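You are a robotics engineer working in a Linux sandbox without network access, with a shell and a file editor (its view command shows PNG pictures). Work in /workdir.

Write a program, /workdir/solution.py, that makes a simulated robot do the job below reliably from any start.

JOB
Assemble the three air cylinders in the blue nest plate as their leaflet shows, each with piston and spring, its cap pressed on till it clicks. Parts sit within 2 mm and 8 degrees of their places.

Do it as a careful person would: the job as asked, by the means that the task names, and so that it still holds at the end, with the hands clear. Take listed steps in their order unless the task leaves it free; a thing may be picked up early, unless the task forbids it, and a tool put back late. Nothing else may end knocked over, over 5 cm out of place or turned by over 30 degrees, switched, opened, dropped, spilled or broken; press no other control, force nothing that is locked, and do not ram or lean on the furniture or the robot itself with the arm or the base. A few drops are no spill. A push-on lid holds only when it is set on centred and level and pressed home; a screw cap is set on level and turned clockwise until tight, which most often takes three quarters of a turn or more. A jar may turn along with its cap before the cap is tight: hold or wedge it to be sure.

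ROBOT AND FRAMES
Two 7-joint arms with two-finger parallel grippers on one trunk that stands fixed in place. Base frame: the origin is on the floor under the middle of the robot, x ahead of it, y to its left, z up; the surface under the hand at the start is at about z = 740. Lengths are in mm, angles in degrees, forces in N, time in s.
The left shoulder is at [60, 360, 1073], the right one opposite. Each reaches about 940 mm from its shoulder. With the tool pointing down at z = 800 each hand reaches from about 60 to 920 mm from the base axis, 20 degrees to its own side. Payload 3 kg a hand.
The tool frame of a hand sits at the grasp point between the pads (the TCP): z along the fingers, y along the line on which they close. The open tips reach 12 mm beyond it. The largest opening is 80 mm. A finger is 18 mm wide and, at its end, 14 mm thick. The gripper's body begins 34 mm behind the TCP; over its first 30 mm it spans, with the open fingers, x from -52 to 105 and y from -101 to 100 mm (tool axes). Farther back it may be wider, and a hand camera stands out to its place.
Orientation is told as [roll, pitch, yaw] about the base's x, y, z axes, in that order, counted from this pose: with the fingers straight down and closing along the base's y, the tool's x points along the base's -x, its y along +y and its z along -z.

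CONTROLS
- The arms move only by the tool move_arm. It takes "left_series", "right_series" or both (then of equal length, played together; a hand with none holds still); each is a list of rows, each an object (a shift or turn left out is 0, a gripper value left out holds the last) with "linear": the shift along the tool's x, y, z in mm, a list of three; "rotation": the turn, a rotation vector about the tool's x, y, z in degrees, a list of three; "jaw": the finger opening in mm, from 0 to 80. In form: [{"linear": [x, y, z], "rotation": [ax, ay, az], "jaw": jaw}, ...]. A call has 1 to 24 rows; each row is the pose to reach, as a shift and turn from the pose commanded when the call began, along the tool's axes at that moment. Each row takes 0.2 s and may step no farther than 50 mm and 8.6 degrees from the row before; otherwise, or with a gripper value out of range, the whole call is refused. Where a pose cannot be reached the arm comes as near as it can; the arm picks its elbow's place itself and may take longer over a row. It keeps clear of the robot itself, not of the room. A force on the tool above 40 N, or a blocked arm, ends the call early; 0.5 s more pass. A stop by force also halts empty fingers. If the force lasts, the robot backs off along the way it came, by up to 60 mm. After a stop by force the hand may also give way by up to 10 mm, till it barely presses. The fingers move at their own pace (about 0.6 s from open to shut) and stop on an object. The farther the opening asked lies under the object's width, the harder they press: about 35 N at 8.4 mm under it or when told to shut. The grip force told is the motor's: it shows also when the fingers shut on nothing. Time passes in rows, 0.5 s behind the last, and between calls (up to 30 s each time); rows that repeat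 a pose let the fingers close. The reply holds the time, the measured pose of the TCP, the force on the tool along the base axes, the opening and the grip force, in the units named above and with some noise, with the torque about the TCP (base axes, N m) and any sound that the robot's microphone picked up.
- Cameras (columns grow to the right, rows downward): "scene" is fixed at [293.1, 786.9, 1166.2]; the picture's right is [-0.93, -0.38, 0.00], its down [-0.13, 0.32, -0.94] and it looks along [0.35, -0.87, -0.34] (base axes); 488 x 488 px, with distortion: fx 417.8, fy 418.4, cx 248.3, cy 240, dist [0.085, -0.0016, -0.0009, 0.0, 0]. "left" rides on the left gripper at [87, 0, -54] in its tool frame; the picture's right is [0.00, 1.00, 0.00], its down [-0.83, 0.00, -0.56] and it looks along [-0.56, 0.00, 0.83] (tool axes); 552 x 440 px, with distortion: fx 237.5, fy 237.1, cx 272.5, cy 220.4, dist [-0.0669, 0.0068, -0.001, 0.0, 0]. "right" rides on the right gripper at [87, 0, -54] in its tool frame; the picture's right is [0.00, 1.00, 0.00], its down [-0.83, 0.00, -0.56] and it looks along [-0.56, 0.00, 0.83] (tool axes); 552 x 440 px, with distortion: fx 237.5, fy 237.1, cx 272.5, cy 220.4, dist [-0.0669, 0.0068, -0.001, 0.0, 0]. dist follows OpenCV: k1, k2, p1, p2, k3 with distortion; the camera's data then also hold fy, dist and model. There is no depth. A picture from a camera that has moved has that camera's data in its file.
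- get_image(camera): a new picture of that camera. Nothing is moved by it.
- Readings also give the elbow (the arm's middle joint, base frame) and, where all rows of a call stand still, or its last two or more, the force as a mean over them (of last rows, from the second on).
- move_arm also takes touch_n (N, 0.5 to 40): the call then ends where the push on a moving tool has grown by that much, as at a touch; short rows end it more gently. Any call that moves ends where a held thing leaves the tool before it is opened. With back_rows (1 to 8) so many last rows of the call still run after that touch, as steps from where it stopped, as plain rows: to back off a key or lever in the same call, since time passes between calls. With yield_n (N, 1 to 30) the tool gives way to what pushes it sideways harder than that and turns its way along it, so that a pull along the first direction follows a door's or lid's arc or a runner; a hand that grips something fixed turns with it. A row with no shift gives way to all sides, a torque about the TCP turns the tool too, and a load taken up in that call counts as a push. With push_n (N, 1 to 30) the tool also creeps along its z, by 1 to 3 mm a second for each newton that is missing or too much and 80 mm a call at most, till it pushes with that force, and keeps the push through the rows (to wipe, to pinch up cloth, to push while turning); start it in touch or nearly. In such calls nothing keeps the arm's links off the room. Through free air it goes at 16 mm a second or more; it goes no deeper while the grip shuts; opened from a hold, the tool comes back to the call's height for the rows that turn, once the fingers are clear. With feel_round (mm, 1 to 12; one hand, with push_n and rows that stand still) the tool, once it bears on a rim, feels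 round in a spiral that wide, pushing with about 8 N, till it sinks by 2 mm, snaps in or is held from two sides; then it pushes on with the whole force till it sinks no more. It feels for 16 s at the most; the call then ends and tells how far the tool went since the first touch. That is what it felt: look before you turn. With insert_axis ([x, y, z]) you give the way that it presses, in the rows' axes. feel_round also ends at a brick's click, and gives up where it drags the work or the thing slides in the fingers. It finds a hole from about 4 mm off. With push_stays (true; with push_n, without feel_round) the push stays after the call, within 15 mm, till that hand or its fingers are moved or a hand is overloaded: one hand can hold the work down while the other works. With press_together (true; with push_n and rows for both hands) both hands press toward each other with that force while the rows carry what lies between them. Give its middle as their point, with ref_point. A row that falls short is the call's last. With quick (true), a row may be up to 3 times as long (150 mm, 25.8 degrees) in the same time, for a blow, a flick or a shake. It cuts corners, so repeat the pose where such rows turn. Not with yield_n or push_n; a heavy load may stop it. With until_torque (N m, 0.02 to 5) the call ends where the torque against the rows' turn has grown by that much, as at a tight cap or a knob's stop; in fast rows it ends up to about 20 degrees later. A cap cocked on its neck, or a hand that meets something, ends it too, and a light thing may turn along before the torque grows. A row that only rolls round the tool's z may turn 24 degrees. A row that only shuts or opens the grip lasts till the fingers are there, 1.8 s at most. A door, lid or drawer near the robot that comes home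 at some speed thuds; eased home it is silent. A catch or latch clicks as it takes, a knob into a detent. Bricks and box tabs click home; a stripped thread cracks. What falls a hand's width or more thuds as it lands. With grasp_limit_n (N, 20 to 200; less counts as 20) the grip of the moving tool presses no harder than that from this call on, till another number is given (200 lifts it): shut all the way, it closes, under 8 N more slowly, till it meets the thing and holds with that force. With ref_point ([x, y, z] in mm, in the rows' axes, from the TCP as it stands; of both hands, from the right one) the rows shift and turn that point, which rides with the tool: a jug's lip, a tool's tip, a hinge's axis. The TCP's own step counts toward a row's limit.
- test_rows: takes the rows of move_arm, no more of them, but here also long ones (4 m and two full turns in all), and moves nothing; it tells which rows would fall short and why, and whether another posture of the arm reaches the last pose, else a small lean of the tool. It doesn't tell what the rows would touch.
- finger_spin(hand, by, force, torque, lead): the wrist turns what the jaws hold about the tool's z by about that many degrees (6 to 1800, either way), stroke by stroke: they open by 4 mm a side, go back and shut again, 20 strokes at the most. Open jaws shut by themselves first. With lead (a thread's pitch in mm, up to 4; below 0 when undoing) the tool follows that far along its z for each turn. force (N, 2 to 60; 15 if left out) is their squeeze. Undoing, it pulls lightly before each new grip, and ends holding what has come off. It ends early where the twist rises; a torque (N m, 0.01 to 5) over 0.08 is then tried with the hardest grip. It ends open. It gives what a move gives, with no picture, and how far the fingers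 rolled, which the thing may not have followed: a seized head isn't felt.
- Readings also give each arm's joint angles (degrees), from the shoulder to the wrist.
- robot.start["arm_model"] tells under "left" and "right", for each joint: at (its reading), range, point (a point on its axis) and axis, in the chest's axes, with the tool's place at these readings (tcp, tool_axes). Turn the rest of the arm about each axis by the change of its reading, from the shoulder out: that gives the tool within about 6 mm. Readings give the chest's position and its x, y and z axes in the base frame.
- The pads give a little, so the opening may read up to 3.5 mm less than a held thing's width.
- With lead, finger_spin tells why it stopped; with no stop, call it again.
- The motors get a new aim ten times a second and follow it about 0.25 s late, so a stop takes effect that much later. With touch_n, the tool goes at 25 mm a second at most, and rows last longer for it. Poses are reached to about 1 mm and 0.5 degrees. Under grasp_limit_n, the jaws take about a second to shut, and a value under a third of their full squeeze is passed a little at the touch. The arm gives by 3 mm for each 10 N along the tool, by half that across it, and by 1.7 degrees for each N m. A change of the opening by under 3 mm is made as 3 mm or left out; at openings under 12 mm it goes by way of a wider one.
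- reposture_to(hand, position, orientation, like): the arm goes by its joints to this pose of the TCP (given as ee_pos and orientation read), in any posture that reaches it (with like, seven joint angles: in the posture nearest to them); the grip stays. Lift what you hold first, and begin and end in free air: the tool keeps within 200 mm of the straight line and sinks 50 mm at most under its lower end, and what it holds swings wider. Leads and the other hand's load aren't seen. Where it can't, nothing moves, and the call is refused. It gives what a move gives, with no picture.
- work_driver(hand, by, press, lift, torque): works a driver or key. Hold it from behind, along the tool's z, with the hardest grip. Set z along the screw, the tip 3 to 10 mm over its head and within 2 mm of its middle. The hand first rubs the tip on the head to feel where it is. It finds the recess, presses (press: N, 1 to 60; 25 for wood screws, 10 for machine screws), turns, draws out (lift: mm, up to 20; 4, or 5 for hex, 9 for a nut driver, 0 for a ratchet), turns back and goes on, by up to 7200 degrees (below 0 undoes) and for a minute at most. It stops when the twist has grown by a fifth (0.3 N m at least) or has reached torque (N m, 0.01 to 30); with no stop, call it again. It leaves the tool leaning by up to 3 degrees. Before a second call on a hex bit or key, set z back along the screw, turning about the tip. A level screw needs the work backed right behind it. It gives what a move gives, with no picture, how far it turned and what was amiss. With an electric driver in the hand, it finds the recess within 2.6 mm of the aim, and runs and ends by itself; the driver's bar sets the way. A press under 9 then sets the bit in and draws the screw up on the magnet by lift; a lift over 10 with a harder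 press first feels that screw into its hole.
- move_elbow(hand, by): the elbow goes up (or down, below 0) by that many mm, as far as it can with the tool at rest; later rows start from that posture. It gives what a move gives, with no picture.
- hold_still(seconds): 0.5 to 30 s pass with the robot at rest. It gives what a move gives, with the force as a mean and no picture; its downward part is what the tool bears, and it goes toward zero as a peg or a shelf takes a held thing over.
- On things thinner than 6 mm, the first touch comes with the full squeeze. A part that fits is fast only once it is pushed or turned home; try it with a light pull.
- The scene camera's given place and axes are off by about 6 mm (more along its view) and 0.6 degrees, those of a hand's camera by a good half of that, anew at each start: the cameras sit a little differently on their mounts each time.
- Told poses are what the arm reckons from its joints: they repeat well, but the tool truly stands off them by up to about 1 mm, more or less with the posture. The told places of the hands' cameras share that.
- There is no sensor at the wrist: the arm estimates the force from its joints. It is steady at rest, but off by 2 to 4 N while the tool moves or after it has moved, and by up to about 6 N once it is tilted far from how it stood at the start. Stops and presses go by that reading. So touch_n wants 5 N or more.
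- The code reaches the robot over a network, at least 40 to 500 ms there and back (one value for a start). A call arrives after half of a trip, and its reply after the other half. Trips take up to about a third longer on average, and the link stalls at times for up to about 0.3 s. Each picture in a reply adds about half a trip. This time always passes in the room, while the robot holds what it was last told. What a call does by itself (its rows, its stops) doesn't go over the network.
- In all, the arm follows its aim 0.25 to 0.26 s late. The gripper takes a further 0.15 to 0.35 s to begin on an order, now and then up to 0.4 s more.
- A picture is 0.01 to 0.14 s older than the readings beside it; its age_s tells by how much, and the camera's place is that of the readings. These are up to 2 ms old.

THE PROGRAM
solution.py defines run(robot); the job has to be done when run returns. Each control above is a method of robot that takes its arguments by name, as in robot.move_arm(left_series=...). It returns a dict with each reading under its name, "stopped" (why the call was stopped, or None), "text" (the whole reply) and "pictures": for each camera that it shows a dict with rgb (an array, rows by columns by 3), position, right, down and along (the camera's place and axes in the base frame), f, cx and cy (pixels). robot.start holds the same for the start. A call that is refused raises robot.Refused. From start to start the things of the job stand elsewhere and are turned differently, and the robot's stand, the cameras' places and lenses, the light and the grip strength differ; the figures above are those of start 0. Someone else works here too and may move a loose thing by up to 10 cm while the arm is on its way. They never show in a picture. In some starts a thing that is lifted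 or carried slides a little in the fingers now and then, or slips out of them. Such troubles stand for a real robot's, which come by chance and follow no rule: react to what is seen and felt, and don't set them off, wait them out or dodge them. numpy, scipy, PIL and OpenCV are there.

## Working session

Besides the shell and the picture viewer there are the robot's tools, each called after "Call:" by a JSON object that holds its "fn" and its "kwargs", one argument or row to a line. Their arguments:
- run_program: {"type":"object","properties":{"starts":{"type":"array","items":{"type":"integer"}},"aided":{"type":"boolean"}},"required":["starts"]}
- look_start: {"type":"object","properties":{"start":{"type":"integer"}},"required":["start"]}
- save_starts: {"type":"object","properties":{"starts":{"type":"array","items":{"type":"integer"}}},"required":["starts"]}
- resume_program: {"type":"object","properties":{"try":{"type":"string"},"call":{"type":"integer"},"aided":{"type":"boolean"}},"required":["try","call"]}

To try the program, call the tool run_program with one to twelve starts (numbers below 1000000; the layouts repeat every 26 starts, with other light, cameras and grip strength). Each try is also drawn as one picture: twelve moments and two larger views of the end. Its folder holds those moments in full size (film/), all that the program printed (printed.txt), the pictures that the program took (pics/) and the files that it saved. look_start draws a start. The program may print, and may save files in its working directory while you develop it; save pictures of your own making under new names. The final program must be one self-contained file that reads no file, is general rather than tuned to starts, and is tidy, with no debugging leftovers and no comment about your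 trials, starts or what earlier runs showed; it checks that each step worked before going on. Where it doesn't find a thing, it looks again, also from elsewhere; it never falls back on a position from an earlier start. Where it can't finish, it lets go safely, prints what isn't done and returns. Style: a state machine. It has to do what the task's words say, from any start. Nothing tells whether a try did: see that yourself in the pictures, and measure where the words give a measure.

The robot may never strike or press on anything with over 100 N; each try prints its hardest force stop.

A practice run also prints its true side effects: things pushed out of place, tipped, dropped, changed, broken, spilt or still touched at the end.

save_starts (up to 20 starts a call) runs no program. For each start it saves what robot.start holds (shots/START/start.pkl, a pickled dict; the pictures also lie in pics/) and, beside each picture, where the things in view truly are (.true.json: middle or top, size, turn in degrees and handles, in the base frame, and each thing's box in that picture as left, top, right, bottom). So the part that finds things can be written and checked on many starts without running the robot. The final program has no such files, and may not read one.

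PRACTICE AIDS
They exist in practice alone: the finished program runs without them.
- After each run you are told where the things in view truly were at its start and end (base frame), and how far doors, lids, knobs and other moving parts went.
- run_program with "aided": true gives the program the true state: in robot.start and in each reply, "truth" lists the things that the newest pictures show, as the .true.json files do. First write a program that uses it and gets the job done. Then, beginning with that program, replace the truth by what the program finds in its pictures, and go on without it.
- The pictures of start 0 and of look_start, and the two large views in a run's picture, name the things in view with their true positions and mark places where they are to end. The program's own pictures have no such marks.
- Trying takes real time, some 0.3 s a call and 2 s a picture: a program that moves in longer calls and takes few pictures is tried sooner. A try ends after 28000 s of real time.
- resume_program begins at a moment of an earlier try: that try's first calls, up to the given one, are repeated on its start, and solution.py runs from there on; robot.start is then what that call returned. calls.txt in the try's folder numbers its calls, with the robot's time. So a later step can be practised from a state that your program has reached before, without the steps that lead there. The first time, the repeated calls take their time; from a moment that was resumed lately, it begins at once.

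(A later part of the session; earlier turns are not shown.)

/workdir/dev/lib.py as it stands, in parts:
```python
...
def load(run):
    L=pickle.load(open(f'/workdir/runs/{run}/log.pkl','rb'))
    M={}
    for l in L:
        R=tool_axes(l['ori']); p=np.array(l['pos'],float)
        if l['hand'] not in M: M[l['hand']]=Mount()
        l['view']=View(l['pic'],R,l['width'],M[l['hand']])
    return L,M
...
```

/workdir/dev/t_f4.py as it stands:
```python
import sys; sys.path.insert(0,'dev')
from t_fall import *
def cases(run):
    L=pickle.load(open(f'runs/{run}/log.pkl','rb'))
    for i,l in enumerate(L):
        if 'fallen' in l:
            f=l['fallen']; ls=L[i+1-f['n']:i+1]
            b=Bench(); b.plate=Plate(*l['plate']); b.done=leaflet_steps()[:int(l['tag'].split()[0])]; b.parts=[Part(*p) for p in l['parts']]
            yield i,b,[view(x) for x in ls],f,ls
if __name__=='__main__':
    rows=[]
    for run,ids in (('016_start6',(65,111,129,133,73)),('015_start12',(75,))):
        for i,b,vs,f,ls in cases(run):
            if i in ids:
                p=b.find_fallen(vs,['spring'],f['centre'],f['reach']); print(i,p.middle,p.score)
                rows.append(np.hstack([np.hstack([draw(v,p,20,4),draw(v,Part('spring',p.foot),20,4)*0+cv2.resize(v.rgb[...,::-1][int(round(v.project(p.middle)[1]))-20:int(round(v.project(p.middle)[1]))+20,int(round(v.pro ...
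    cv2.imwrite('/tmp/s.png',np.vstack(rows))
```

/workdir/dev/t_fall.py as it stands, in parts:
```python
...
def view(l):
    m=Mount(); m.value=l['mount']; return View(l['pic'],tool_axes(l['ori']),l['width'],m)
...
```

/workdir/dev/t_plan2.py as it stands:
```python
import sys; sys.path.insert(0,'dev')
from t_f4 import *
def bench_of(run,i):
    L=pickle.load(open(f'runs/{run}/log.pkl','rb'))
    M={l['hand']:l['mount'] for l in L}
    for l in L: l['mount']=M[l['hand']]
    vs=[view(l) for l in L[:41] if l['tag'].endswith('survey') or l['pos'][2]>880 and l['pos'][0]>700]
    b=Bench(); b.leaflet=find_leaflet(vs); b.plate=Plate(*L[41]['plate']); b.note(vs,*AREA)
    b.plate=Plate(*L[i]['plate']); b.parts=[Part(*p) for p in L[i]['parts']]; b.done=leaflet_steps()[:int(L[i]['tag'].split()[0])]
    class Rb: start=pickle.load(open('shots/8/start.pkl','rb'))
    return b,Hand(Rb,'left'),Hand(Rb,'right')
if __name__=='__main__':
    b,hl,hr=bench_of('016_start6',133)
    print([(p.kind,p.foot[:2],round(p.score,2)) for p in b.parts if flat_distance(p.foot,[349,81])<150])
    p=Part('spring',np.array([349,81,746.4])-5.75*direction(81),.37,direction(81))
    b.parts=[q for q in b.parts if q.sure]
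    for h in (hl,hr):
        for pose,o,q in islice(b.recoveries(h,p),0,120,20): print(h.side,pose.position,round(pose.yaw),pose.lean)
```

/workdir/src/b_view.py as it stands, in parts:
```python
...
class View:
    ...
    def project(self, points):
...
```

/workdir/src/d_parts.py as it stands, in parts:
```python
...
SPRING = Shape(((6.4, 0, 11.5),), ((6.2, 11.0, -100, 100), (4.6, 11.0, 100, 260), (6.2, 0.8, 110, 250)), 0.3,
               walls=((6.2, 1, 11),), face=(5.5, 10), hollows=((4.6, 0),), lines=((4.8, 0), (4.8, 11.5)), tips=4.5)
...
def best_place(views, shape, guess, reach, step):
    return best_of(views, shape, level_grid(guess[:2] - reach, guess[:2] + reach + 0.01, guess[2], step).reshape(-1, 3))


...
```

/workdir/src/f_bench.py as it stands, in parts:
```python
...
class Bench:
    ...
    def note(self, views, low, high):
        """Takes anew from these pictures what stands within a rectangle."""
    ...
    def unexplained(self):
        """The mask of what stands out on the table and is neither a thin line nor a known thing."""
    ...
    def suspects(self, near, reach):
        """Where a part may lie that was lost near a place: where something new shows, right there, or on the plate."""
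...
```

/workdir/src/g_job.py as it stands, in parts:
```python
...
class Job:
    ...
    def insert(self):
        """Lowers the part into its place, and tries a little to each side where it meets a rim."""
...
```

Call:
{"fn": "run_program", "kwargs": {
  "starts": [12,2,16,20],
  "aided": true
}}

```text
start 12: the program ran to its end; ended at 2625 s after 1537 calls; force stops 0; side effects: none; picture: runs/018_start12/film.png
truly, at the start (base frame, mm): blue nest plate middle [547.0, 74.0, 749.0], turned 89.0 degrees; red cylinder housing middle [441.0, 236.0, 752.0], turned -74.0 degrees; white piston middle [663.0, 27.0, 759.0], turned 123.0 degrees; return spring middle [433.0, 114.0, 746.0], turned 126.0 degrees; silver cylinder housing middle [618.0, 423.0, 752.0], turned 85.0 degrees; white piston middle [633.0, 182.0, 759.0], turned -162.0 degrees; return spring middle [518.0, 224.0, 746.0], turned 100.0 degrees; black cylinder housing middle [619.0, 252.0, 752.0], turned 57.0 degrees; small brass piston middle [451.0, 54.0, 759.0], turned -102.0 degrees; return spring middle [588.0, -53.0, 746.0], turned -169.0 degrees; blue end cap middle [519.0, 291.0, 746.0], turned 148.0 degrees; blue end cap middle [653.0, -46.0, 746.0], turned 93.0 degrees; blue end cap middle [505.0, -150.0, 746.0], turned -42.0 degrees; solenoid coil middle [592.0, 506.0, 754.0], turned -85.0 degrees; yellow coil cap middle [648.0, 505.0, 747.0], turned 90.0 degrees; brass thumb nut middle [528.0, 565.0, 747.0], turned 90.0 degrees
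truly, at the end (base frame, mm): blue nest plate middle [547.0, 74.0, 749.0], turned 89.0 degrees; red cylinder housing middle [540.0, 12.0, 762.0], turned -90.0 degrees; white piston middle [540.0, 12.0, 772.0], turned 116.0 degrees; silver cylinder housing middle [542.0, 74.0, 762.0], turned 66.0 degrees; white piston middle [542.0, 74.0, 772.0], turned -176.0 degrees; black cylinder housing middle [542.0, 136.0, 762.0], turned 20.0 degrees; small brass piston middle [542.0, 136.0, 772.0], turned -98.0 degrees; blue end cap middle [542.0, 74.0, 777.0], turned -179.0 degrees; blue end cap middle [542.0, 136.0, 777.0], turned 83.0 degrees; blue end cap middle [540.0, 12.0, 777.0], turned -9.0 degrees; brass thumb nut middle [528.0, 565.0, 747.0], turned 90.0 degrees; solenoid coil middle [592.0, 564.0, 754.0], turned -102.0 degrees; solenoid coil middle [592.0, 506.0, 754.0], turned -85.0 degrees; yellow coil cap middle [648.0, 565.0, 747.0], turned 90.0 degrees; yellow coil cap middle [648.0, 505.0, 747.0], turned 90.0 degrees; pressure gauge middle [713.0, 505.0, 764.0], turned -90.0 degrees
                                                      
                                                                                                                                                                                                                                                                                                                                                                                                                
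                                                                                                                                                                                                                                                                                                                                                                                                                
                                                                                                                                                                                                                                                                                                                                                                                                                
                                                                                                                                                                                                                                                                                                                                                                                                                
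                                                                                                                                                                                                                                                                                                                                                                                                                
                                                                                                                                                                                                                                                                                                                                                                                                                
[12] report left t=2625   done 12 None

start 2: the program ran to its end; ended at 2220 s after 1323 calls; force stops 0; side effects: none; picture: runs/018_start2/film.png
truly, at the start (base frame, mm): blue nest plate middle [659.0, 377.0, 749.0], turned -10.0 degrees; red cylinder housing middle [464.0, 139.0, 752.0], turned 179.0 degrees; white piston middle [380.0, 33.0, 759.0], turned -110.0 degrees; return spring middle [712.0, 10.0, 746.0], turned -60.0 degrees; silver cylinder housing middle [418.0, 300.0, 752.0], turned 115.0 degrees; white piston middle [580.0, -90.0, 759.0], turned 81.0 degrees; return spring middle [432.0, -137.0, 746.0], turned 55.0 degrees; black cylinder housing middle [697.0, 131.0, 752.0], turned -80.0 degrees; small brass piston middle [556.0, 67.0, 759.0], turned 100.0 degrees; return spring middle [530.0, -144.0, 746.0], turned -13.0 degrees; blue end cap middle [579.0, 188.0, 746.0], turned -11.0 degrees; blue end cap middle [380.0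, 104.0, 746.0], turned 125.0 degrees; blue end cap middle [513.0, 8.0, 746.0], turned -63.0 degrees; solenoid coil middle [592.0, 505.0, 754.0], turned -85.0 degrees; yellow coil cap middle [648.0, 505.0, 747.0], turned 90.0 degrees; pressure gauge middle [713.0, 505.0, 764.0], turned -90.0 degrees
truly, at the end (base frame, mm): blue nest plate middle [659.0, 377.0, 749.0], turned -10.0 degrees; red cylinder housing middle [599.0, 393.0, 762.0], turned -179.0 degrees; white piston middle [600.0, 393.0, 772.0], turned 19.0 degrees; silver cylinder housing middle [660.0, 381.0, 762.0], turned 137.0 degrees; white piston middle [661.0, 381.0, 772.0], turned 124.0 degrees; return spring middle [782.0, 366.0, 746.0], turned 80.0 degrees; black cylinder housing middle [720.0, 371.0, 762.0], turned -60.0 degrees; small brass piston middle [720.0, 371.0, 772.0], turned -19.0 degrees; blue end cap middle [668.0, 255.0, 746.0], turned 6.0 degrees; blue end cap middle [380.0, 104.0, 746.0], turned 125.0 degrees; blue end cap middle [513.0, 8.0, 746.0], turned -63.0 degrees; brass thumb nut middle [528.0, 565.0, 747.0], turned 90.0 degrees; brass thumb nut middle [528.0, 625.0, 747.0], turned 90.0 degrees; solenoid coil middle [592.0, 564.0, 754.0], turned -102.0 degrees; solenoid coil middle [592.0, 505.0, 754.0], turned -85.0 degrees; solenoid coil middle [592.0, 626.0, 754.0], turned -82.0 degrees
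                                   
                                                                                                                                                                                                                                                                                                                                                                                                                
                                                                                                                                                                                                                                                                                                                                                                                                                
                                                                                                                                                                                                                                                                                                                                                                                                                
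                                                                                                                                                                                                                                                                                                                                                                                                                
                                                                                                                                                                                                                                                                                                                                                                                                                
                                                                                                                                                                                                                                                                                                                                                                                                                
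[8] report left t=2220   done 8 a part could not be found

start 16: the program ran to its end; ended at 1594 s after 923 calls; force stops 0; side effects: none; picture: runs/018_start16/film.png
truly, at the start (base frame, mm): blue nest plate middle [437.0, 161.0, 749.0], turned -139.0 degrees; red cylinder housing middle [484.0, 474.0, 752.0], turned 1.0 degrees; white piston middle [722.0, 193.0, 759.0], turned 19.0 degrees; return spring middle [565.0, 349.0, 746.0], turned -149.0 degrees; silver cylinder housing middle [589.0, 284.0, 752.0], turned 89.0 degrees; white piston middle [655.0, 124.0, 759.0], turned -65.0 degrees; return spring middle [577.0, -55.0, 746.0], turned -128.0 degrees; black cylinder housing middle [595.0, 98.0, 752.0], turned 126.0 degrees; small brass piston middle [644.0, 287.0, 759.0], turned 60.0 degrees; return spring middle [722.0, 116.0, 746.0], turned 86.0 degrees; blue end cap middle [741.0, 480.0, 746.0], turned -111.0 degrees; blue end cap middle [422.0, 316.0, 746.0], turned -109.0 degrees; blue end cap middle [626.0, 391.0, 746.0], turned 103.0 degrees; solenoid coil middle [592.0, 556.0, 754.0], turned -85.0 degrees; brass thumb nut middle [528.0, 615.0, 747.0], turned 90.0 degrees; solenoid coil middle [592.0, 614.0, 754.0], turned -102.0 degrees
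truly, at the end (base frame, mm): blue nest plate middle [437.0, 161.0, 749.0], turned -140.0 degrees; red cylinder housing middle [488.0, 197.0, 762.0], turned -32.0 degrees; white piston middle [441.0, 158.0, 772.0], turned 6.0 degrees; silver cylinder housing middle [441.0, 158.0, 762.0], turned 150.0 degrees; white piston middle [488.0, 197.0, 772.0], turned -82.0 degrees; black cylinder housing middle [393.0, 117.0, 762.0], turned 146.0 degrees; small brass piston middle [394.0, 118.0, 772.0], turned 163.0 degrees; return spring middle [429.0, 92.0, 746.0], turned 57.0 degrees; blue end cap middle [393.0, 117.0, 777.0], turned -134.0 degrees; blue end cap middle [488.0, 197.0, 777.0], turned -114.0 degrees; blue end cap middle [441.0, 158.0, 777.0], turned 129.0 degrees
                                                      
                                                                                                                                                                                                                                                                                                                                                                                                                
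                                                                                                                                                                                                                                                                                                                                                                                                                
                                                                                                                                                                                                                                                                                                                                                                                                                
                                                                                                                                                                                                                                                                                                                                                                                                                
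                                                                                                                                                                                                                                                                                                                                                                                                                
                                                                                                                                                                                                                                                                                                                                                                                                                
[12] report left t=1594   done 12 None

start 20: the program ran to its end; ended at 1553 s after 980 calls; force stops 0; side effects: none; picture: runs/018_start20/film.png
truly, at the start (base frame, mm): blue nest plate middle [557.0, 254.0, 749.0], turned 78.0 degrees; red cylinder housing middle [499.0, 406.0, 752.0], turned -111.0 degrees; white piston middle [670.0, 90.0, 759.0], turned 163.0 degrees; return spring middle [600.0, -28.0, 746.0], turned 147.0 degrees; silver cylinder housing middle [688.0, 252.0, 752.0], turned 153.0 degrees; white piston middle [670.0, 142.0, 759.0], turned -125.0 degrees; return spring middle [608.0, 20.0, 746.0], turned -112.0 degrees; black cylinder housing middle [487.0, 491.0, 752.0], turned -23.0 degrees; small brass piston middle [573.0, 25.0, 759.0], turned 16.0 degrees; return spring middle [641.0, 328.0, 746.0], turned -154.0 degrees; blue end cap middle [681.0, 402.0, 746.0], turned -78.0 degrees; blue end cap middle [687.0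, 5.0, 746.0], turned -166.0 degrees; blue end cap middle [450.0, -39.0, 746.0], turned -174.0 degrees; solenoid coil middle [592.0, 556.0, 754.0], turned -85.0 degrees; yellow coil cap middle [648.0, 555.0, 747.0], turned 90.0 degrees; pressure gauge middle [713.0, 555.0, 764.0], turned -90.0 degrees
truly, at the end (base frame, mm): blue nest plate middle [557.0, 254.0, 749.0], turned 78.0 degrees; red cylinder housing middle [539.0, 194.0, 762.0], turned -136.0 degrees; white piston middle [552.0, 255.0, 772.0], turned 178.0 degrees; return spring middle [592.0, 315.0, 764.0], turned 177.0 degrees; silver cylinder housing middle [552.0, 254.0, 762.0], turned 65.0 degrees; white piston middle [539.0, 194.0, 772.0], turned -124.0 degrees; black cylinder housing middle [566.0, 316.0, 762.0], turned -6.0 degrees; small brass piston middle [566.0, 316.0, 772.0], turned 22.0 degrees; blue end cap middle [552.0, 254.0, 777.0], turned -170.0 degrees; blue end cap middle [566.0, 316.0, 777.0], turned -101.0 degrees; blue end cap middle [539.0, 194.0, 777.0], turned 142.0 degrees; brass thumb nut middle [528.0, 615.0, 747.0], turned 90.0 degrees; solenoid coil middle [592.0, 556.0, 754.0], turned -85.0 degrees; solenoid coil middle [592.0, 614.0, 754.0], turned -102.0 degrees; solenoid coil middle [592.0, 676.0, 754.0], turned -82.0 degrees; yellow coil cap middle [648.0, 555.0, 747.0], turned 90.0 degrees
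                                                      
                                                                                                                                                                                                                                                                                                                                                                                                                
                                                                                                                                                                                                                                                                                                                                                                                                                
                                                                                                                                                                                                                                                                                                                                                                                                                
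                                                                                                                                                                                                                                                                                                                                                                                                                
                                                                                                                                                                                                                                                                                                                                                                                                                
                                                                                                                                                                                                                                                                                                                                                                                                                
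[12] report left t=1553   done 12 None
```

```bash
cd /workdir; cat > dev/br.sh <<'E'
#!/bin/bash
# compact brief
sed -E 's/ (left|right) t=/ t=/; s/true \[\]//; s/\.0([],)])/\1/g; s/ +/ /g; s/carried [0-9]+ //' "$1" | grep -v "^fallen#[0-9]* None.*best 0.[0-3][0-9] $" | cut -c1-${2:-150}
E
chmod +x dev/br.sh; for s in 20 16; do echo "== $s"; dev/br.sh runs/018_start$s/brief.txt; done
```

```text
== 20
dropped at [-14.7 -17.5]
!! Slipped insert silver [566.6 237.3 823.2] (this 197)
[1] search t=202
fallen#59 silver [574. 228.4 770.3] tilt 3 bear 122 score 0.73 true [([574, 228, 770], 0, 112)]
fallen#63 silver [574. 228.7 770.3] tilt 1 bear 140 score 0.68 true [([574, 228, 770], 0, 112)]
[1] grasp t=250 yaw -4 lean 0
[1] set_down t=270
dropped at [ -1.7 -13.6]
!! Slipped insert white [552.9 190.2 838.2] (this 186)
[3] search t=378
fallen#87 white [579.7 180.4 777.3] tilt 1 bear -163 score 0.65 true [([579, 180, 777], 0, -124)]
fallen#91 white [579.5 180.4 776.4] tilt 2 bear 111 score 0.64 true [([579, 180, 777], 0, -124)]
[3] grasp t=424 yaw -19 lean 0
[3] set_down t=442
dropped at [ 1.2 -0.6]
!! Slipped insert brass [566. 317.1 836.3] (this 522)
[5] search t=565
fallen#115 brass [669.7 285.5 746.3] tilt 97 bear -38 score 0.55 true [([670, 284, 746], 98, -134)]
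fallen#119 brass [670.3 285.2 746.3] tilt 97 bear -40 score 0.57 true [([670, 284, 746], 98, -134)]
[5] grasp t=610 yaw -40 lean 0
[5] set_down t=629
[5] search t=647
fallen#130 brass [401.5 163.6 746.2] tilt 97 bear -116 score 0.57 true [([401, 163, 746], 97, 148)]
fallen#134 brass [401.5 163.5 746.2] tilt 97 bear -117 score 0.61 true [([401, 163, 746], 97, 148)]
[5] grasp t=691 yaw 63 lean 25
[5] set_down t=708
dropped at [ -2.5 -15.6]
!! Slipped insert spring [555. 189. 814.9] (this 262)
[6] search t=796
fallen#154 spring [593.2 178.7 746.4] tilt 90 bear 171 score 0.62 true [([594, 178, 746], 90, -101)]
fallen#158 spring [593.2 179.4 746.4] tilt 90 bear 171 score 0.69 true [([594, 178, 746], 90, -101)]
[6] grasp t=842 yaw -9 lean -40
[6] set_down t=861
dropped at [ 0.8 -0.8]
!! Slipped insert spring [566.3 316.7 816.9] (this 457)
[8] search t=981
fallen#186 None [565.1 316. ] best 0.38 true [([591, 315, 764], 0, 177), ([553, 255, 765], 0, -90)]
fallen#190 None [552.2 255.3] best 0.34 true [([591, 315, 764], 0, 177), ([553, 255, 765], 0, -90), ([540, 194, 765], 0, -176)]
fallen#194 None [539.4 194.7] best 0.47 true [([553, 255, 765], 0, -90), ([540, 194, 765], 0, -176)]
[8] search_everywhere t=1077
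UNWIND left [398.5 540.8 885.6] [ 74.8 41.3 -94.1 154.1 60.4 48.9 -41.7]
-> [ 23.6 -8.6 0.1 144.9 0.1 43.6 0. ]
fallen#244 None [565.1 316. ] best 0.34 true [([591, 315, 764], 0, 177), ([553, 255, 765], 0, -90)]
fallen#252 None [552.5 255.4] best 0.37 true [([591, 315, 764], 0, 177), ([553, 255, 765], 0, -90), ([540, 194, 765], 0, -176)]
fallen#256 None [539.8 194.8] best 0.45 true [([553, 255, 765], 0, -90), ([540, 194, 765], 0, -176)]
[8] search_everywhere t=1302
FAILED a part could not be found - going on
dropped at [-11.4 -11.9]
!! Slipped insert cap [561.8 241.8 818.1] (this 315)
[10] search t=1382
fallen#275 cap [579.4 220.7 763.2] tilt 2 bear 169 score 0.79 true [([579, 220, 764], 0, -133), ([539, 194, 777], 0, 142)]
fallen#279 cap [579.4 221.3 763.6] tilt 3 bear -86 score 0.77 true [([579, 220, 764], 0, -133)]
[10] grasp t=1431 yaw -15 lean 0
[10] set_down t=1452
carried 8806
== 16
[0] search t=154
dropped at [-8.2 8.8]
!! Slipped insert silver [452.9 155.2 822.5] (this 288)
[1] search t=242
fallen#65 silver [465.6 153.5 770. ] tilt 1 bear 178 score 0.78 true [([465, 154, 770], 0, 90)]
fallen#69 silver [465.1 153.1 769.8] tilt 1 bear 177 score 0.74 true [([465, 154, 770], 0, 90)]
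[1] grasp t=294 yaw -67 lean 0
[1] set_down t=318
dropped at [-11.7 21.3]
!! Slipped insert white [510.9 188.1 838.3] (this 218)
[3] search t=440
fallen#93 white [565. 115.2 747.2] tilt 101 bear -113 score 0.68 true [([565, 116, 747], 101, -66)]
fallen#97 white [565. 115.4 747.2] tilt 101 bear -114 score 0.69 true [([565, 116, 747], 101, -66)]
[3] grasp t=491 yaw 66 lean 20
[3] set_down t=511
dropped at [-5.3 22.1]
!! Slipped insert brass [412.6 103.2 837.2] (this 381)
[5] search t=643
fallen#121 brass [451.9 63.5 746.4] tilt 97 bear -49 score 0.60 true [([452, 64, 746], 98, 41)]
fallen#125 brass [451.1 64.5 746.4] tilt 97 bear -50 score 0.60 true [([452, 64, 746], 98, 41)]
[5] grasp t=696 yaw -50 lean 0
[5] set_down t=716
[5] search t=735
fallen#136 brass [626.3 213.7 746.2] tilt 97 bear 73 score 0.62 true [([626, 214, 746], 98, 164)]
fallen#140 brass [625.8 213.7 746.2] tilt 97 bear 74 score 0.62 true [([626, 214, 746], 98, 164)]
[5] grasp t=786 yaw -106 lean 25
[5] set_down t=811
!! Slipped carry spring [577.1 194.1 814.6] (this 214) stopped in row 7 (left hand): the held thing left the tool; the commanded pose is now the measu
[6] search t=889
dropped at [-8.2 15.5]
!! Slipped insert spring [504.2 190.5 815.8] (this 163)
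[6] search t=937
fallen#167 spring [515.5 186.4 763.8] tilt 0 bear 0 score 0.83 true [([515, 187, 764], 0, -178)]
fallen#171 spring [515.5 186.4 763.8] tilt 0 bear 0 score 0.92 true [([515, 187, 764], 0, -178)]
[6] grasp t=985 yaw -21 lean 0
[6] set_down t=1005
dropped at [-3. 15.2]
!! Slipped insert spring [406.1 107. 815.1] (this 385)
[8] search t=1125
[8] search_everywhere t=1139
[8] search_everywhere t=1266
FAILED a part could not be found - going on
dropped at [-15. 16.7]
!! Slipped insert cap [463.2 154. 818.5] (this 392)
[10] search t=1398
fallen#251 cap [480.3 152.1 764. ] tilt 3 bear 29 score 0.78 true [([480, 152, 764], 0, 93)]
fallen#255 cap [480.5 151.9 763.4] tilt 3 bear 140 score 0.78 true [([480, 152, 764], 0, 93)]
[10] grasp t=1452 yaw -46 lean -5
[10] set_down t=1475
carried 7471
```

```bash
cd /workdir; for s in 12 2; do echo "== $s"; dev/br.sh runs/018_start$s/brief.txt 125 | grep -v "None" | awk '!/^fallen/ || NR%2' ; done; grep -A22 "dropped at \[-3.  15.2\]" runs/018_start16/printed.txt | cut -c1-250 | head -12
```

```text
== 12
SLID#43 red
[0] set_down t=171
dropped at [-5.8 -7.8]
!! Slipped insert silver [549.6 69.3 824.3] (this 680)
[1] search t=262
fallen#66 silver [565.3 56.8 770.2] tilt 1 bear 150 score 0.70 true [([565, 56, 770], 0, 38)]
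[1] grasp t=314 yaw -71 lean 0
[1] set_down t=338
[2] search t=390
dropped at [-1.9 -3.4]
!! Slipped insert white [544.5 11.3 837.3] (this 390)
[3] search t=475
[3] search t=556
fallen#118 spring [433.5 115.9 745.8] tilt 0 bear 0 score 0.75 true [([433, 114, 746], 0, 126)]
[3] set_down t=805
[4] search_everywhere t=856
UNWIND left [535.7 110.9 829.8] [ 148.4 -41.3 -122.1 125.6 -53.8 44.1 -41.4]
-> [ 23.2 -8.4 0.5 144.8 0.4 43.6 -0.6]
fallen#207 white [571. -8.1 777. ] tilt 0 bear 0 score 0.65 true [([540, 12, 772], 0, 117), ([571, -9, 777], 0, -180)]
[4] grasp t=1137 yaw -36 lean 0
[4] set_down t=1158
dropped at [-3.2 -8.3]
!! Slipped insert brass [550.7 133.7 836.8] (this 478)
[5] search t=1251
fallen#235 brass [575.1 123.2 777. ] tilt 0 bear 0 score 0.59 true [([575, 122, 777], 0, -89)]
[5] grasp t=1302 yaw -25 lean 0
[5] set_down t=1322
!! Slipped grasp brass [425.1 180.2 835.3] (this 58) stopped in row 4 (left hand): the held thing left the tool; the commande
[5] search t=1350
SLID#250 spring
[6] set_down t=1429
dropped at [ -8.3 -10.4]
!! Slipped insert spring [551.3 4.7 816.5] (this 402)
[6] search t=1479
fallen#265 spring [588.9 -52.6 745.8] tilt 180 bear 2 score 0.63 true [([581, -17, 764], 0, 77), ([588, -53, 746], 0, -169)]
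[7] search t=1584
fallen#286 spring [581.2 -15.7 763.8] tilt 0 bear 0 score 0.84 true [([580, -15, 764], 0, 77)]
[7] grasp t=1632 yaw 33 lean 0
[7] set_down t=1651
[8] search_everywhere t=1703
SLID#334 spring
[8] set_down t=1865
SLID#337 spring
[8] set_down t=1910
dropped at [-2.9 -6.4]
!! Slipped insert spring [549.8 134. 816.4] (this 246)
[8] search t=1956
fallen#356 spring [580.6 118.9 763.8] tilt 0 bear 0 score 0.84 true [([580, 118, 764], 0, 133)]
[8] grasp t=2002 yaw -25 lean 0
[8] set_down t=2022
!! Slipped carry spring [613.7 199.5 815.4] (this 249) stopped in row 8 (left hand): the held thing left the tool; the comman
[8] search t=2057
SLID#368 spring
[8] set_down t=2109
!! Slipped grasp cap [518. 292.5 818. ] (this 60) stopped in row 5 (left hand): the held thing left the tool; the commanded p
[9] search t=2176
SLID#382 cap
[9] set_down t=2217
dropped at [ 8.7 -10.2]
!! Slipped insert cap [552.7 83. 818.7] (this 502)
[10] search t=2321
fallen#401 cap [569.3 99.1 768.1] tilt 26 bear 45 score 0.77 true [([569, 98, 769], 26, 111)]
fallen#409 cap [569.7 98.9 768.9] tilt 26 bear 49 score 0.76 true [([569, 98, 769], 26, 111), ([540, 12, 777], 0, -9)]
fallen#421 cap [569.7 99.1 767.9] tilt 25 bear 42 score 0.74 true [([569, 98, 769], 26, 111)]
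[10] grasp t=2493 yaw -110 lean 0
[10] set_down t=2517
carried 14455
== 2
dropped at [24.8 5.3]
!! Slipped insert silver [684.4 382.4 823.8] (this 551)
[1] search t=386
fallen#124 silver [695.6 383. 770. ] tilt 2 bear -166 score 0.72 true [([696, 383, 770], 0, 137)]
[1] grasp t=464 yaw 2 lean 0
[1] set_down t=485
!! Slipped grasp black [696.3 131.2 823.4] (this 60) stopped in row 6 (left hand): the held thing left the tool; the commande
[2] search t=551
fallen#144 cap [578.4 188. 745.8] tilt 0 bear 0 score 0.83 true [([579, 188, 746], 0, -11)]
SLID#146 cap
[2] set_down t=624
dropped at [15.6 3.8]
!! Slipped insert white [614.1 393.7 838. ] (this 551)
[3] search t=712
fallen#165 white [644. 486.8 747.3] tilt 101 bear -12 score 0.73 true [([645, 487, 747], 101, -33)]
[3] grasp t=761 yaw -12 lean 0
[3] search t=774
fallen#178 white [644.1 486.7 747.3] tilt 101 bear -12 score 0.71 true [([645, 487, 747], 101, -33)]
[3] grasp t=827 yaw -13 lean 0
[3] search t=840
fallen#191 white [644.1 486.8 747.3] tilt 101 bear -13 score 0.72 true [([645, 487, 747], 101, -33)]
[3] grasp t=891 yaw -14 lean 0
[3] set_down t=910
[3] search t=930
fallen#210 white [437.3 225.4 747.3] tilt 101 bear 77 score 0.69 true [([438, 226, 747], 101, -3)]
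[3] grasp t=980 yaw -103 lean 20
[3] set_down t=1003
dropped at [18.8 4.2]
!! Slipped insert brass [739.8 371. 837.1] (this 488)
[5] search t=1136
fallen#234 brass [783.3 374.4 746.2] tilt 97 bear 5 score 0.59 true [([784, 374, 746], 98, 88)]
[5] grasp t=1173 yaw 5 lean 5
[5] set_down t=1190
[5] search t=1206
fallen#253 brass [545.2 274.2 746.2] tilt 97 bear 73 score 0.64 true [([546, 274, 746], 98, 162)]
[5] grasp t=1253 yaw 73 lean 0
[5] set_down t=1269
[5] search t=1285
fallen#264 brass [432.7 212.6 746.2] tilt 97 bear 65 score 0.62 true [([433, 213, 746], 97, 154)]
[5] grasp t=1337 yaw -114 lean 25
[5] set_down t=1361
!! Slipped grasp brass [545.9 241.1 836.8] (this 60) stopped in row 6 (left hand): the held thing left the tool; the commande
[5] search t=1393
fallen#280 brass [551.2 277.7 746.3] tilt 97 bear 79 score 0.64 true [([552, 278, 746], 98, 151)]
[5] grasp t=1439 yaw -101 lean 0
[5] set_down t=1461
[5] search t=1476
fallen#299 brass [408.3 233.9 746.3] tilt 97 bear 160 score 0.58 true [([409, 233, 746], 98, 158)]
[5] grasp t=1528 yaw -20 lean 25
[5] set_down t=1548
UNWIND left [401.4 236.6 829.9] [ -76.3 33.2 74.4 159.3 -123.6 23. 90.5]
-> [ 22.5 -8.5 1.2 144.8 0.2 43.6 -0.2]
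dropped at [13.5 3.9]
!! Slipped insert spring [612.2 394. 816.7] (this 493)
[6] search t=1642
fallen#319 spring [650.2 396.4 780.8] tilt 0 bear 0 score 0.61 true [([651, 396, 781], 0, -28)]
[6] grasp t=1688 yaw -26 lean 0
[6] set_down t=1708
dropped at [2.3 1. ]
!! Slipped insert spring [722.7 370.7 815.6] (this 734)
[8] search t=1840
fallen#352 spring [714.8 332.7 764.6] tilt 82 bear 50 score 0.50 
[8] grasp t=1885 yaw 50 lean 25
[8] search_everywhere t=1920
fallen#415 spring [798.5 171.8 746.4] tilt 90 bear -129 score 0.54 
fallen#427 spring [591.6 357.9 768.8] tilt 113 bear -135 score 0.59 
[8] grasp t=2189 yaw 45 lean 15
[8] search_everywhere t=2216
FAILED a part could not be found - going on
carried 10447
   dropped at [-3.  15.2]
  !! Slipped insert spring [406.1 107.  815.1] carried 5613 (this 385) 
[8] let_go_of_nothing left t=1114  
[8] check left t=1115  
    plate#184 [-0.2 -0.   0. ] -0.01 support 0.99
    locate#184 ['housing'] [393.6 117.1 750. ] d [-0.3  0.5] score 0.84 slant 14
    coil 0.13
    plate#185 [-0.3  0.  -0. ] -0.01 support 0.99
    locate#185 ['housing'] [393.4 116.8 750. ] d [-0.4  0.1] score 0.87 slant 14
    coil 0.22
    plate#186 [-0.2 -0.4  0.2] -0.03 support 0.99
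    locate#186 ['housing'] [394.1 116.7 750. ] d [0.3 0.5] score 0.86 slant 13
```

```bash
cd /workdir; cat > dev/t_g1.py <<'E'
import sys; sys.path.insert(0,'dev')
from t_f4 import *
rows=[]
def crop(v,p,size=45,scale=3):
    u,w=np.round(v.project(np.array(p,float))).astype(int); u,w=np.clip(u,-100,650),np.clip(w,-100,540)
    im=cv2.copyMakeBorder(v.rgb,200,200,200,200,0)[w+200-size:w+200+size,u+200-size:u+200+size,::-1]
    return cv2.resize(im,None,fx=scale,fy=scale,interpolation=cv2.INTER_CUBIC)
if __name__=='__main__':
  for run,ids,p in (('018_start20',(186,),(591,315,764)),('018_start2',(352,),(782,366,746)),('018_start2',(352,),(714.8,332.7,764)),('018_start2',(427,),(591.6,357.9,768))):
    for i,b,vs,f,ls in cases(run):
        if i in ids:
            rows.append(np.hstack([crop(v,p) for v in (vs*4)[:4]])); print(run,i,len(vs),f,[ '%.2f'%best_place([v],SPRING,np.array(p)-[0,0,6.],2,.5)[1] for v in vs])
  cv2.imwrite('/tmp/s.png',np.vstack(rows))
E
python3 dev/t_g1.py; grep -n "fallen#\|parts " runs/018_start2/printed.txt | tail -22 | cut -c1-200;  grep -n " parts " runs/018_start16/printed.txt | tail -4 | head -2| cut -c1-250; sed -n '/dropped at \[-1.9 -3.4\]/,/fallen#118/p' runs/018_start12/printed.txt | grep "fallen#\|parts " | cut -c1-330
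```

```text
018_start20 186 4 {'n': 4, 'kinds': ['spring'], 'centre': array([565.14, 315.98, 750.  ]), 'reach': 65} ['0.67', '0.55', '0.29', '0.54']
018_start2 352 4 {'n': 4, 'kinds': ['spring'], 'centre': array([729.13, 344.92, 764.3 ]), 'reach': 14} ['0.20', '0.21', '0.26', '0.27']
018_start2 352 4 {'n': 4, 'kinds': ['spring'], 'centre': array([729.13, 344.92, 764.3 ]), 'reach': 14} ['0.09', '0.07', '0.25', '0.32']
018_start2 427 4 {'n': 4, 'kinds': ['spring'], 'centre': array([596.97, 356.82, 766.15]), 'reach': 14} ['-0.00', '0.35', '0.37', '0.28']
265:    fallen#268 brass [432.8 212.6 746.2] tilt 97 bear 66 score 0.61 true [([433.0, 213.0, 746.0], 97, 154.0)]
282:    parts cap(666,255)0.96 spring(493,165)0.39 spring(494,142)0.30 cap(379,103)0.95 spring(711,9)0.72 cap(512,8)0.96 spring(529,-143)0.60 spring(430,-136)0.39 lost {'brass': 1}
284:    fallen#280 brass [551.2 277.7 746.3] tilt 97 bear 79 score 0.64 true [([552.0, 278.0, 746.0], 98, 151.0)]
285:    fallen#284 brass [551.2 277.7 746.3] tilt 97 bear 79 score 0.63 true [([552.0, 278.0, 746.0], 98, 151.0)]
295:    parts cap(379,104)0.94 spring(493,164)0.40 spring(494,142)0.34 spring(493,117)0.33 cap(666,255)0.96 spring(711,9)0.72 cap(512,8)0.96 spring(529,-143)0.60 spring(430,-136)0.39 lost {'brass': 1}
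297:    fallen#295 brass [408.3 233.  746.3] tilt 97 bear 163 score 0.59 true [([409.0, 233.0, 746.0], 98, 158.0)]
298:    fallen#299 brass [408.3 233.9 746.3] tilt 97 bear 160 score 0.58 true [([409.0, 233.0, 746.0], 98, 158.0)]
349:    parts cap(666,254)0.96 spring(715,515)0.32 cap(379,104)0.94 spring(493,164)0.40 spring(494,142)0.34 spring(493,117)0.33 cap(512,8)0.96 spring(529,-143)0.60 spring(430,-136)0.39 lost {'spring':
351:    fallen#319 spring [650.2 396.4 780.8] tilt 0 bear 0 score 0.61 true [([651.0, 396.0, 781.0], 0, -28.0)]
352:    fallen#323 spring [649.7 396.4 780.8] tilt 0 bear 0 score 0.68 true [([651.0, 396.0, 781.0], 0, -28.0)]
419:    parts cap(666,255)0.96 spring(715,515)0.32 cap(379,104)0.94 spring(494,142)0.34 spring(493,117)0.33 cap(512,8)0.96 lost {'spring': 1}
421:    fallen#348 spring [729.1 344.9 764.3] tilt 100 bear 111 score 0.59 true [([782.0, 366.0, 746.0], 90, 80.0)]
422:    fallen#352 spring [714.8 332.7 764.6] tilt 82 bear 50 score 0.50 true []
443:    parts cap(666,254)0.97 cap(512,8)0.95 cap(379,104)0.94 spring(491,103)0.30 spring(492,115)0.30 lost {}
445:    fallen#399 spring [729.  344.8 765.9] tilt 100 bear 111 score 0.56 true [([782.0, 366.0, 746.0], 90, 80.0)]
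446:    fallen#403 None [729.  344.8] best 0.48 true []
448:    fallen#407 None [720.1 370.6] best 0.45 true [([782.0, 366.0, 746.0], 90, 80.0), ([661.0, 381.0, 765.0], 0, 14.0)]
450:    fallen#411 None [818.1 268. ] best 0.29 true []
452:    fallen#415 spring [798.5 171.8 746.4] tilt 90 bear -129 score 0.54 true []
453:    fallen#419 None [798.5 171.8] best 0.25 true []
455:    fallen#423 spring [597.  356.8 766.2] tilt 85 bear -118 score 0.49 true [([600.0, 393.0, 765.0], 0, 2.0), ([661.0, 381.0, 765.0], 0, 14.0)]
456:    fallen#427 spring [591.6 357.9 768.8] tilt 113 bear -135 score 0.59 true []
256:    parts cap(421,315)0.96 spring(721,115)0.70 cap(625,389)0.95 cap(740,479)0.93 spring(576,-55)0.71 lost {'spring': 1}
327:    parts spring(428,91)0.80 cap(421,315)0.96 cap(625,389)0.95 cap(740,479)0.93 lost {}
    parts cap(653,-45)0.96 white(663,27)0.88 white(434,115)0.75 brass(451,54)0.85 spring(589,-51)0.81 spring(493,116)0.49 spring(495,140)0.40 spring(493,83)0.33 cap(518,291)0.98 spring(517,225)0.85 spring(497,166)0.48 spring(496,183)0.30 cap(505,-150)0.93 spring(593,574)0.32 lost {'spring': 1}
    fallen#96 None [541.   15.9] best 0.41 true []
    fallen#100 None [542.   75.3] best 0.44 true []
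    fallen#104 None [543.3 137.2] best 0.38 true []
    parts brass(451,55)0.81 spring(517,225)0.71 cap(653,-45)0.96 white(663,27)0.88 spring(589,-51)0.81 cap(518,291)0.98 cap(505,-150)0.93 spring(593,574)0.32 lost {'spring': 1, 'white': 1}
    fallen#114 None [442.9 249.9] best 0.27 true []
    fallen#118 spring [433.5 115.9 745.8] tilt 0 bear 0 score 0.75 true [([433.0, 114.0, 746.0], 0, 126.0)]
```

View /tmp/s.png

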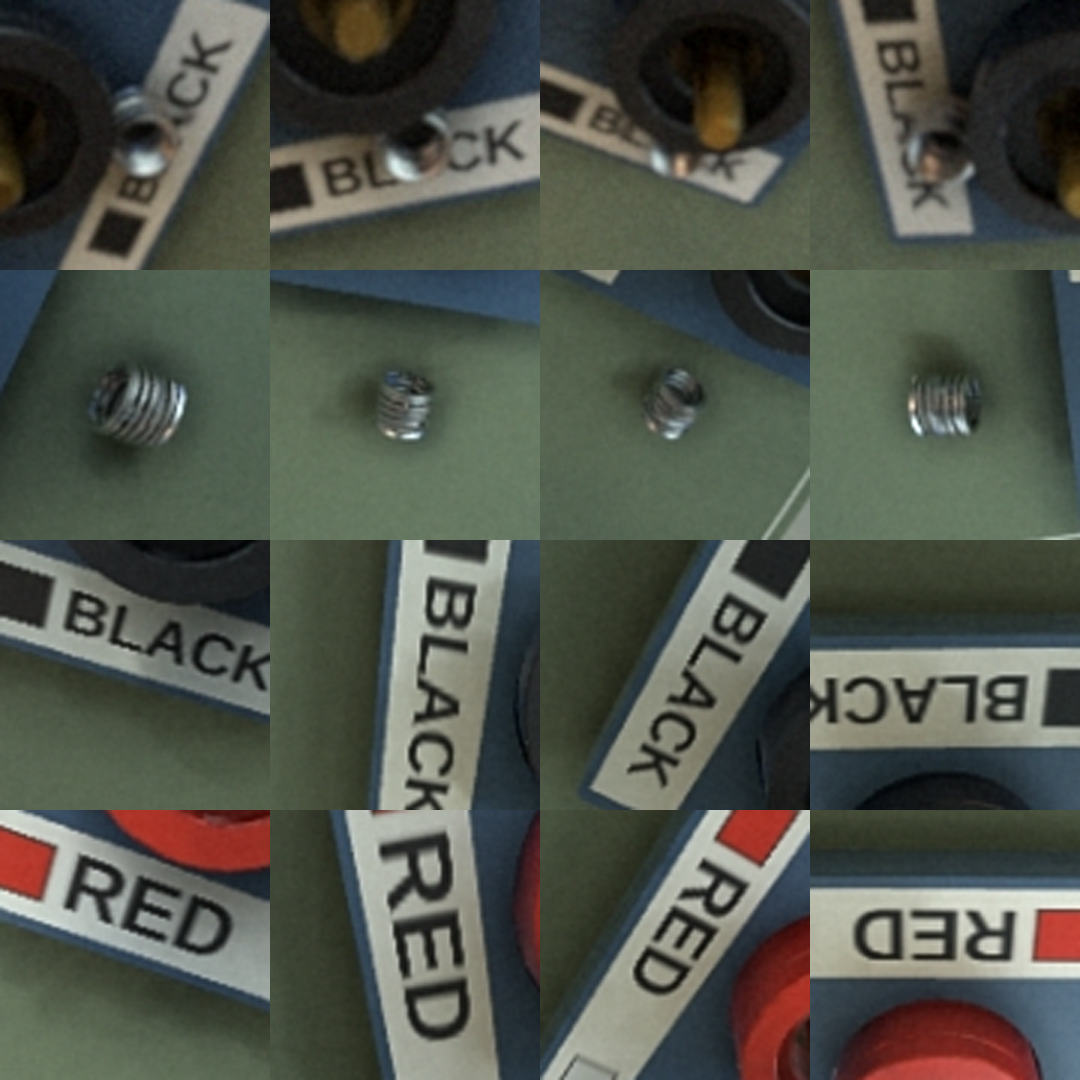

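```bash
cd /workdir; grep -A7 "grasp left t=761\|grasp left t=827\|grasp left t=891" runs/018_start2/printed.txt | cut -c1-160 | grep -v "plate#\|parts"; cat > dev/t_g2.py <<'E'
import sys; sys.path.insert(0,'dev')
from t_plan2 import *
L=pickle.load(open('runs/018_start2/log.pkl','rb'))
ids=[i for i,l in enumerate(L) if l['tag']=='8 search']; print(ids)
b,hl,hr=bench_of('018_start2',ids[0])
print(b.leaflet)
c=np.array([722.7,370.7,740]); b.note([view(L[i]) for i in ids[:5]],c[:2]-135,c[:2]+135)
print(b.suspects(c,135))
sl=np.s_[430:720,150:]
cv2.imwrite('/tmp/s.png',cv2.resize(np.hstack([b.clutter[sl]*255,cv2.blur(b.clutter,(5,5))[sl]*255,b.unexplained()[sl]*255,b.foreign[sl]*255]).astype(np.uint8),None,fx=1.2,fy=1.2))
print(cv2.blur(b.clutter,(5,5))[int((366+480)/1.5)-5:int((366+480)/1.5)+6,int((782-290)/1.5)-5:int((782-290)/1.5)+6])
E
python3 dev/t_g2.py
```

```text
[3] grasp left t=761 yaw -12 lean 0 
      call [659.5 483.8 765.5] F [-1.4, -1.9, 1.7] w 14.6 6 stopped in row 4 (left hand): TOUCH 
[3] search left t=774  
[3] seek_fallen left t=789  
    fallen#178 white [644.1 486.7 747.3] tilt 101 bear -12 score 0.71 true [([645.0, 487.0, 747.0], 101, -33.0)]
--
[3] grasp left t=827 yaw -13 lean 0 
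      call [658.9 483.5 763.8] F [-0.5, -1.5, -1.0] w 15.0 6 stopped in row 4 (left hand): TOUCH 
[3] search left t=840  
[3] seek_fallen left t=854  
    fallen#191 white [644.1 486.8 747.3] tilt 101 bear -13 score 0.72 true [([645.0, 487.0, 747.0], 101, -33.0)]
--
[3] grasp left t=891 yaw -14 lean 0 
[3] set_down left t=910  
    put_down [425. 210.] yaw 68 lean 0 tilt 101
      call [425.5 210.3 739.5] F [-1.1, -1.7, -0.6] w 6.5 6 stopped in row 12 (left hand): TOUCH 
[3] choose left t=926  
[3] inspect_part left t=926  white [425.5 210.3]
    locate#197 ['white'] [432.1 211.3 740. ] d [6.5 1.1] score 0.36 slant 19
[3] search left t=930  
[340, 341, 342, 343, 344]
Leaflet(foot=array([792.,  76., 740.]), yaw=np.float64(1.0))
[array([783.21, 364.21, 740.  ]), array([722.7, 370.7, 740. ]), array([752.21, 425.03, 740.  ]), array([659.12, 381.48, 740.  ]), array([598.13, 392.65, 740.  ])]
[[0.29 0.43 0.59 0.72 0.79 0.81 0.79 0.74 0.69 0.58 0.44]
 [0.35 0.48 0.61 0.69 0.72 0.71 0.7  0.67 0.67 0.61 0.52]
 [0.41 0.54 0.64 0.69 0.69 0.65 0.65 0.62 0.65 0.63 0.57]
 [0.47 0.6  0.7  0.72 0.7  0.65 0.64 0.61 0.64 0.66 0.62]
 [0.51 0.64 0.73 0.76 0.73 0.68 0.68 0.66 0.69 0.73 0.7 ]
 [0.52 0.66 0.76 0.8  0.77 0.73 0.74 0.72 0.74 0.79 0.75]
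 [0.5  0.67 0.78 0.84 0.83 0.81 0.81 0.77 0.77 0.8  0.73]
 [0.43 0.6  0.73 0.83 0.84 0.83 0.82 0.8  0.78 0.8  0.72]
 [0.32 0.46 0.59 0.71 0.77 0.79 0.81 0.8  0.78 0.76 0.67]
 [0.22 0.33 0.45 0.56 0.64 0.68 0.71 0.71 0.68 0.64 0.55]
 [0.13 0.21 0.29 0.39 0.49 0.55 0.58 0.59 0.56 0.49 0.4 ]]
```

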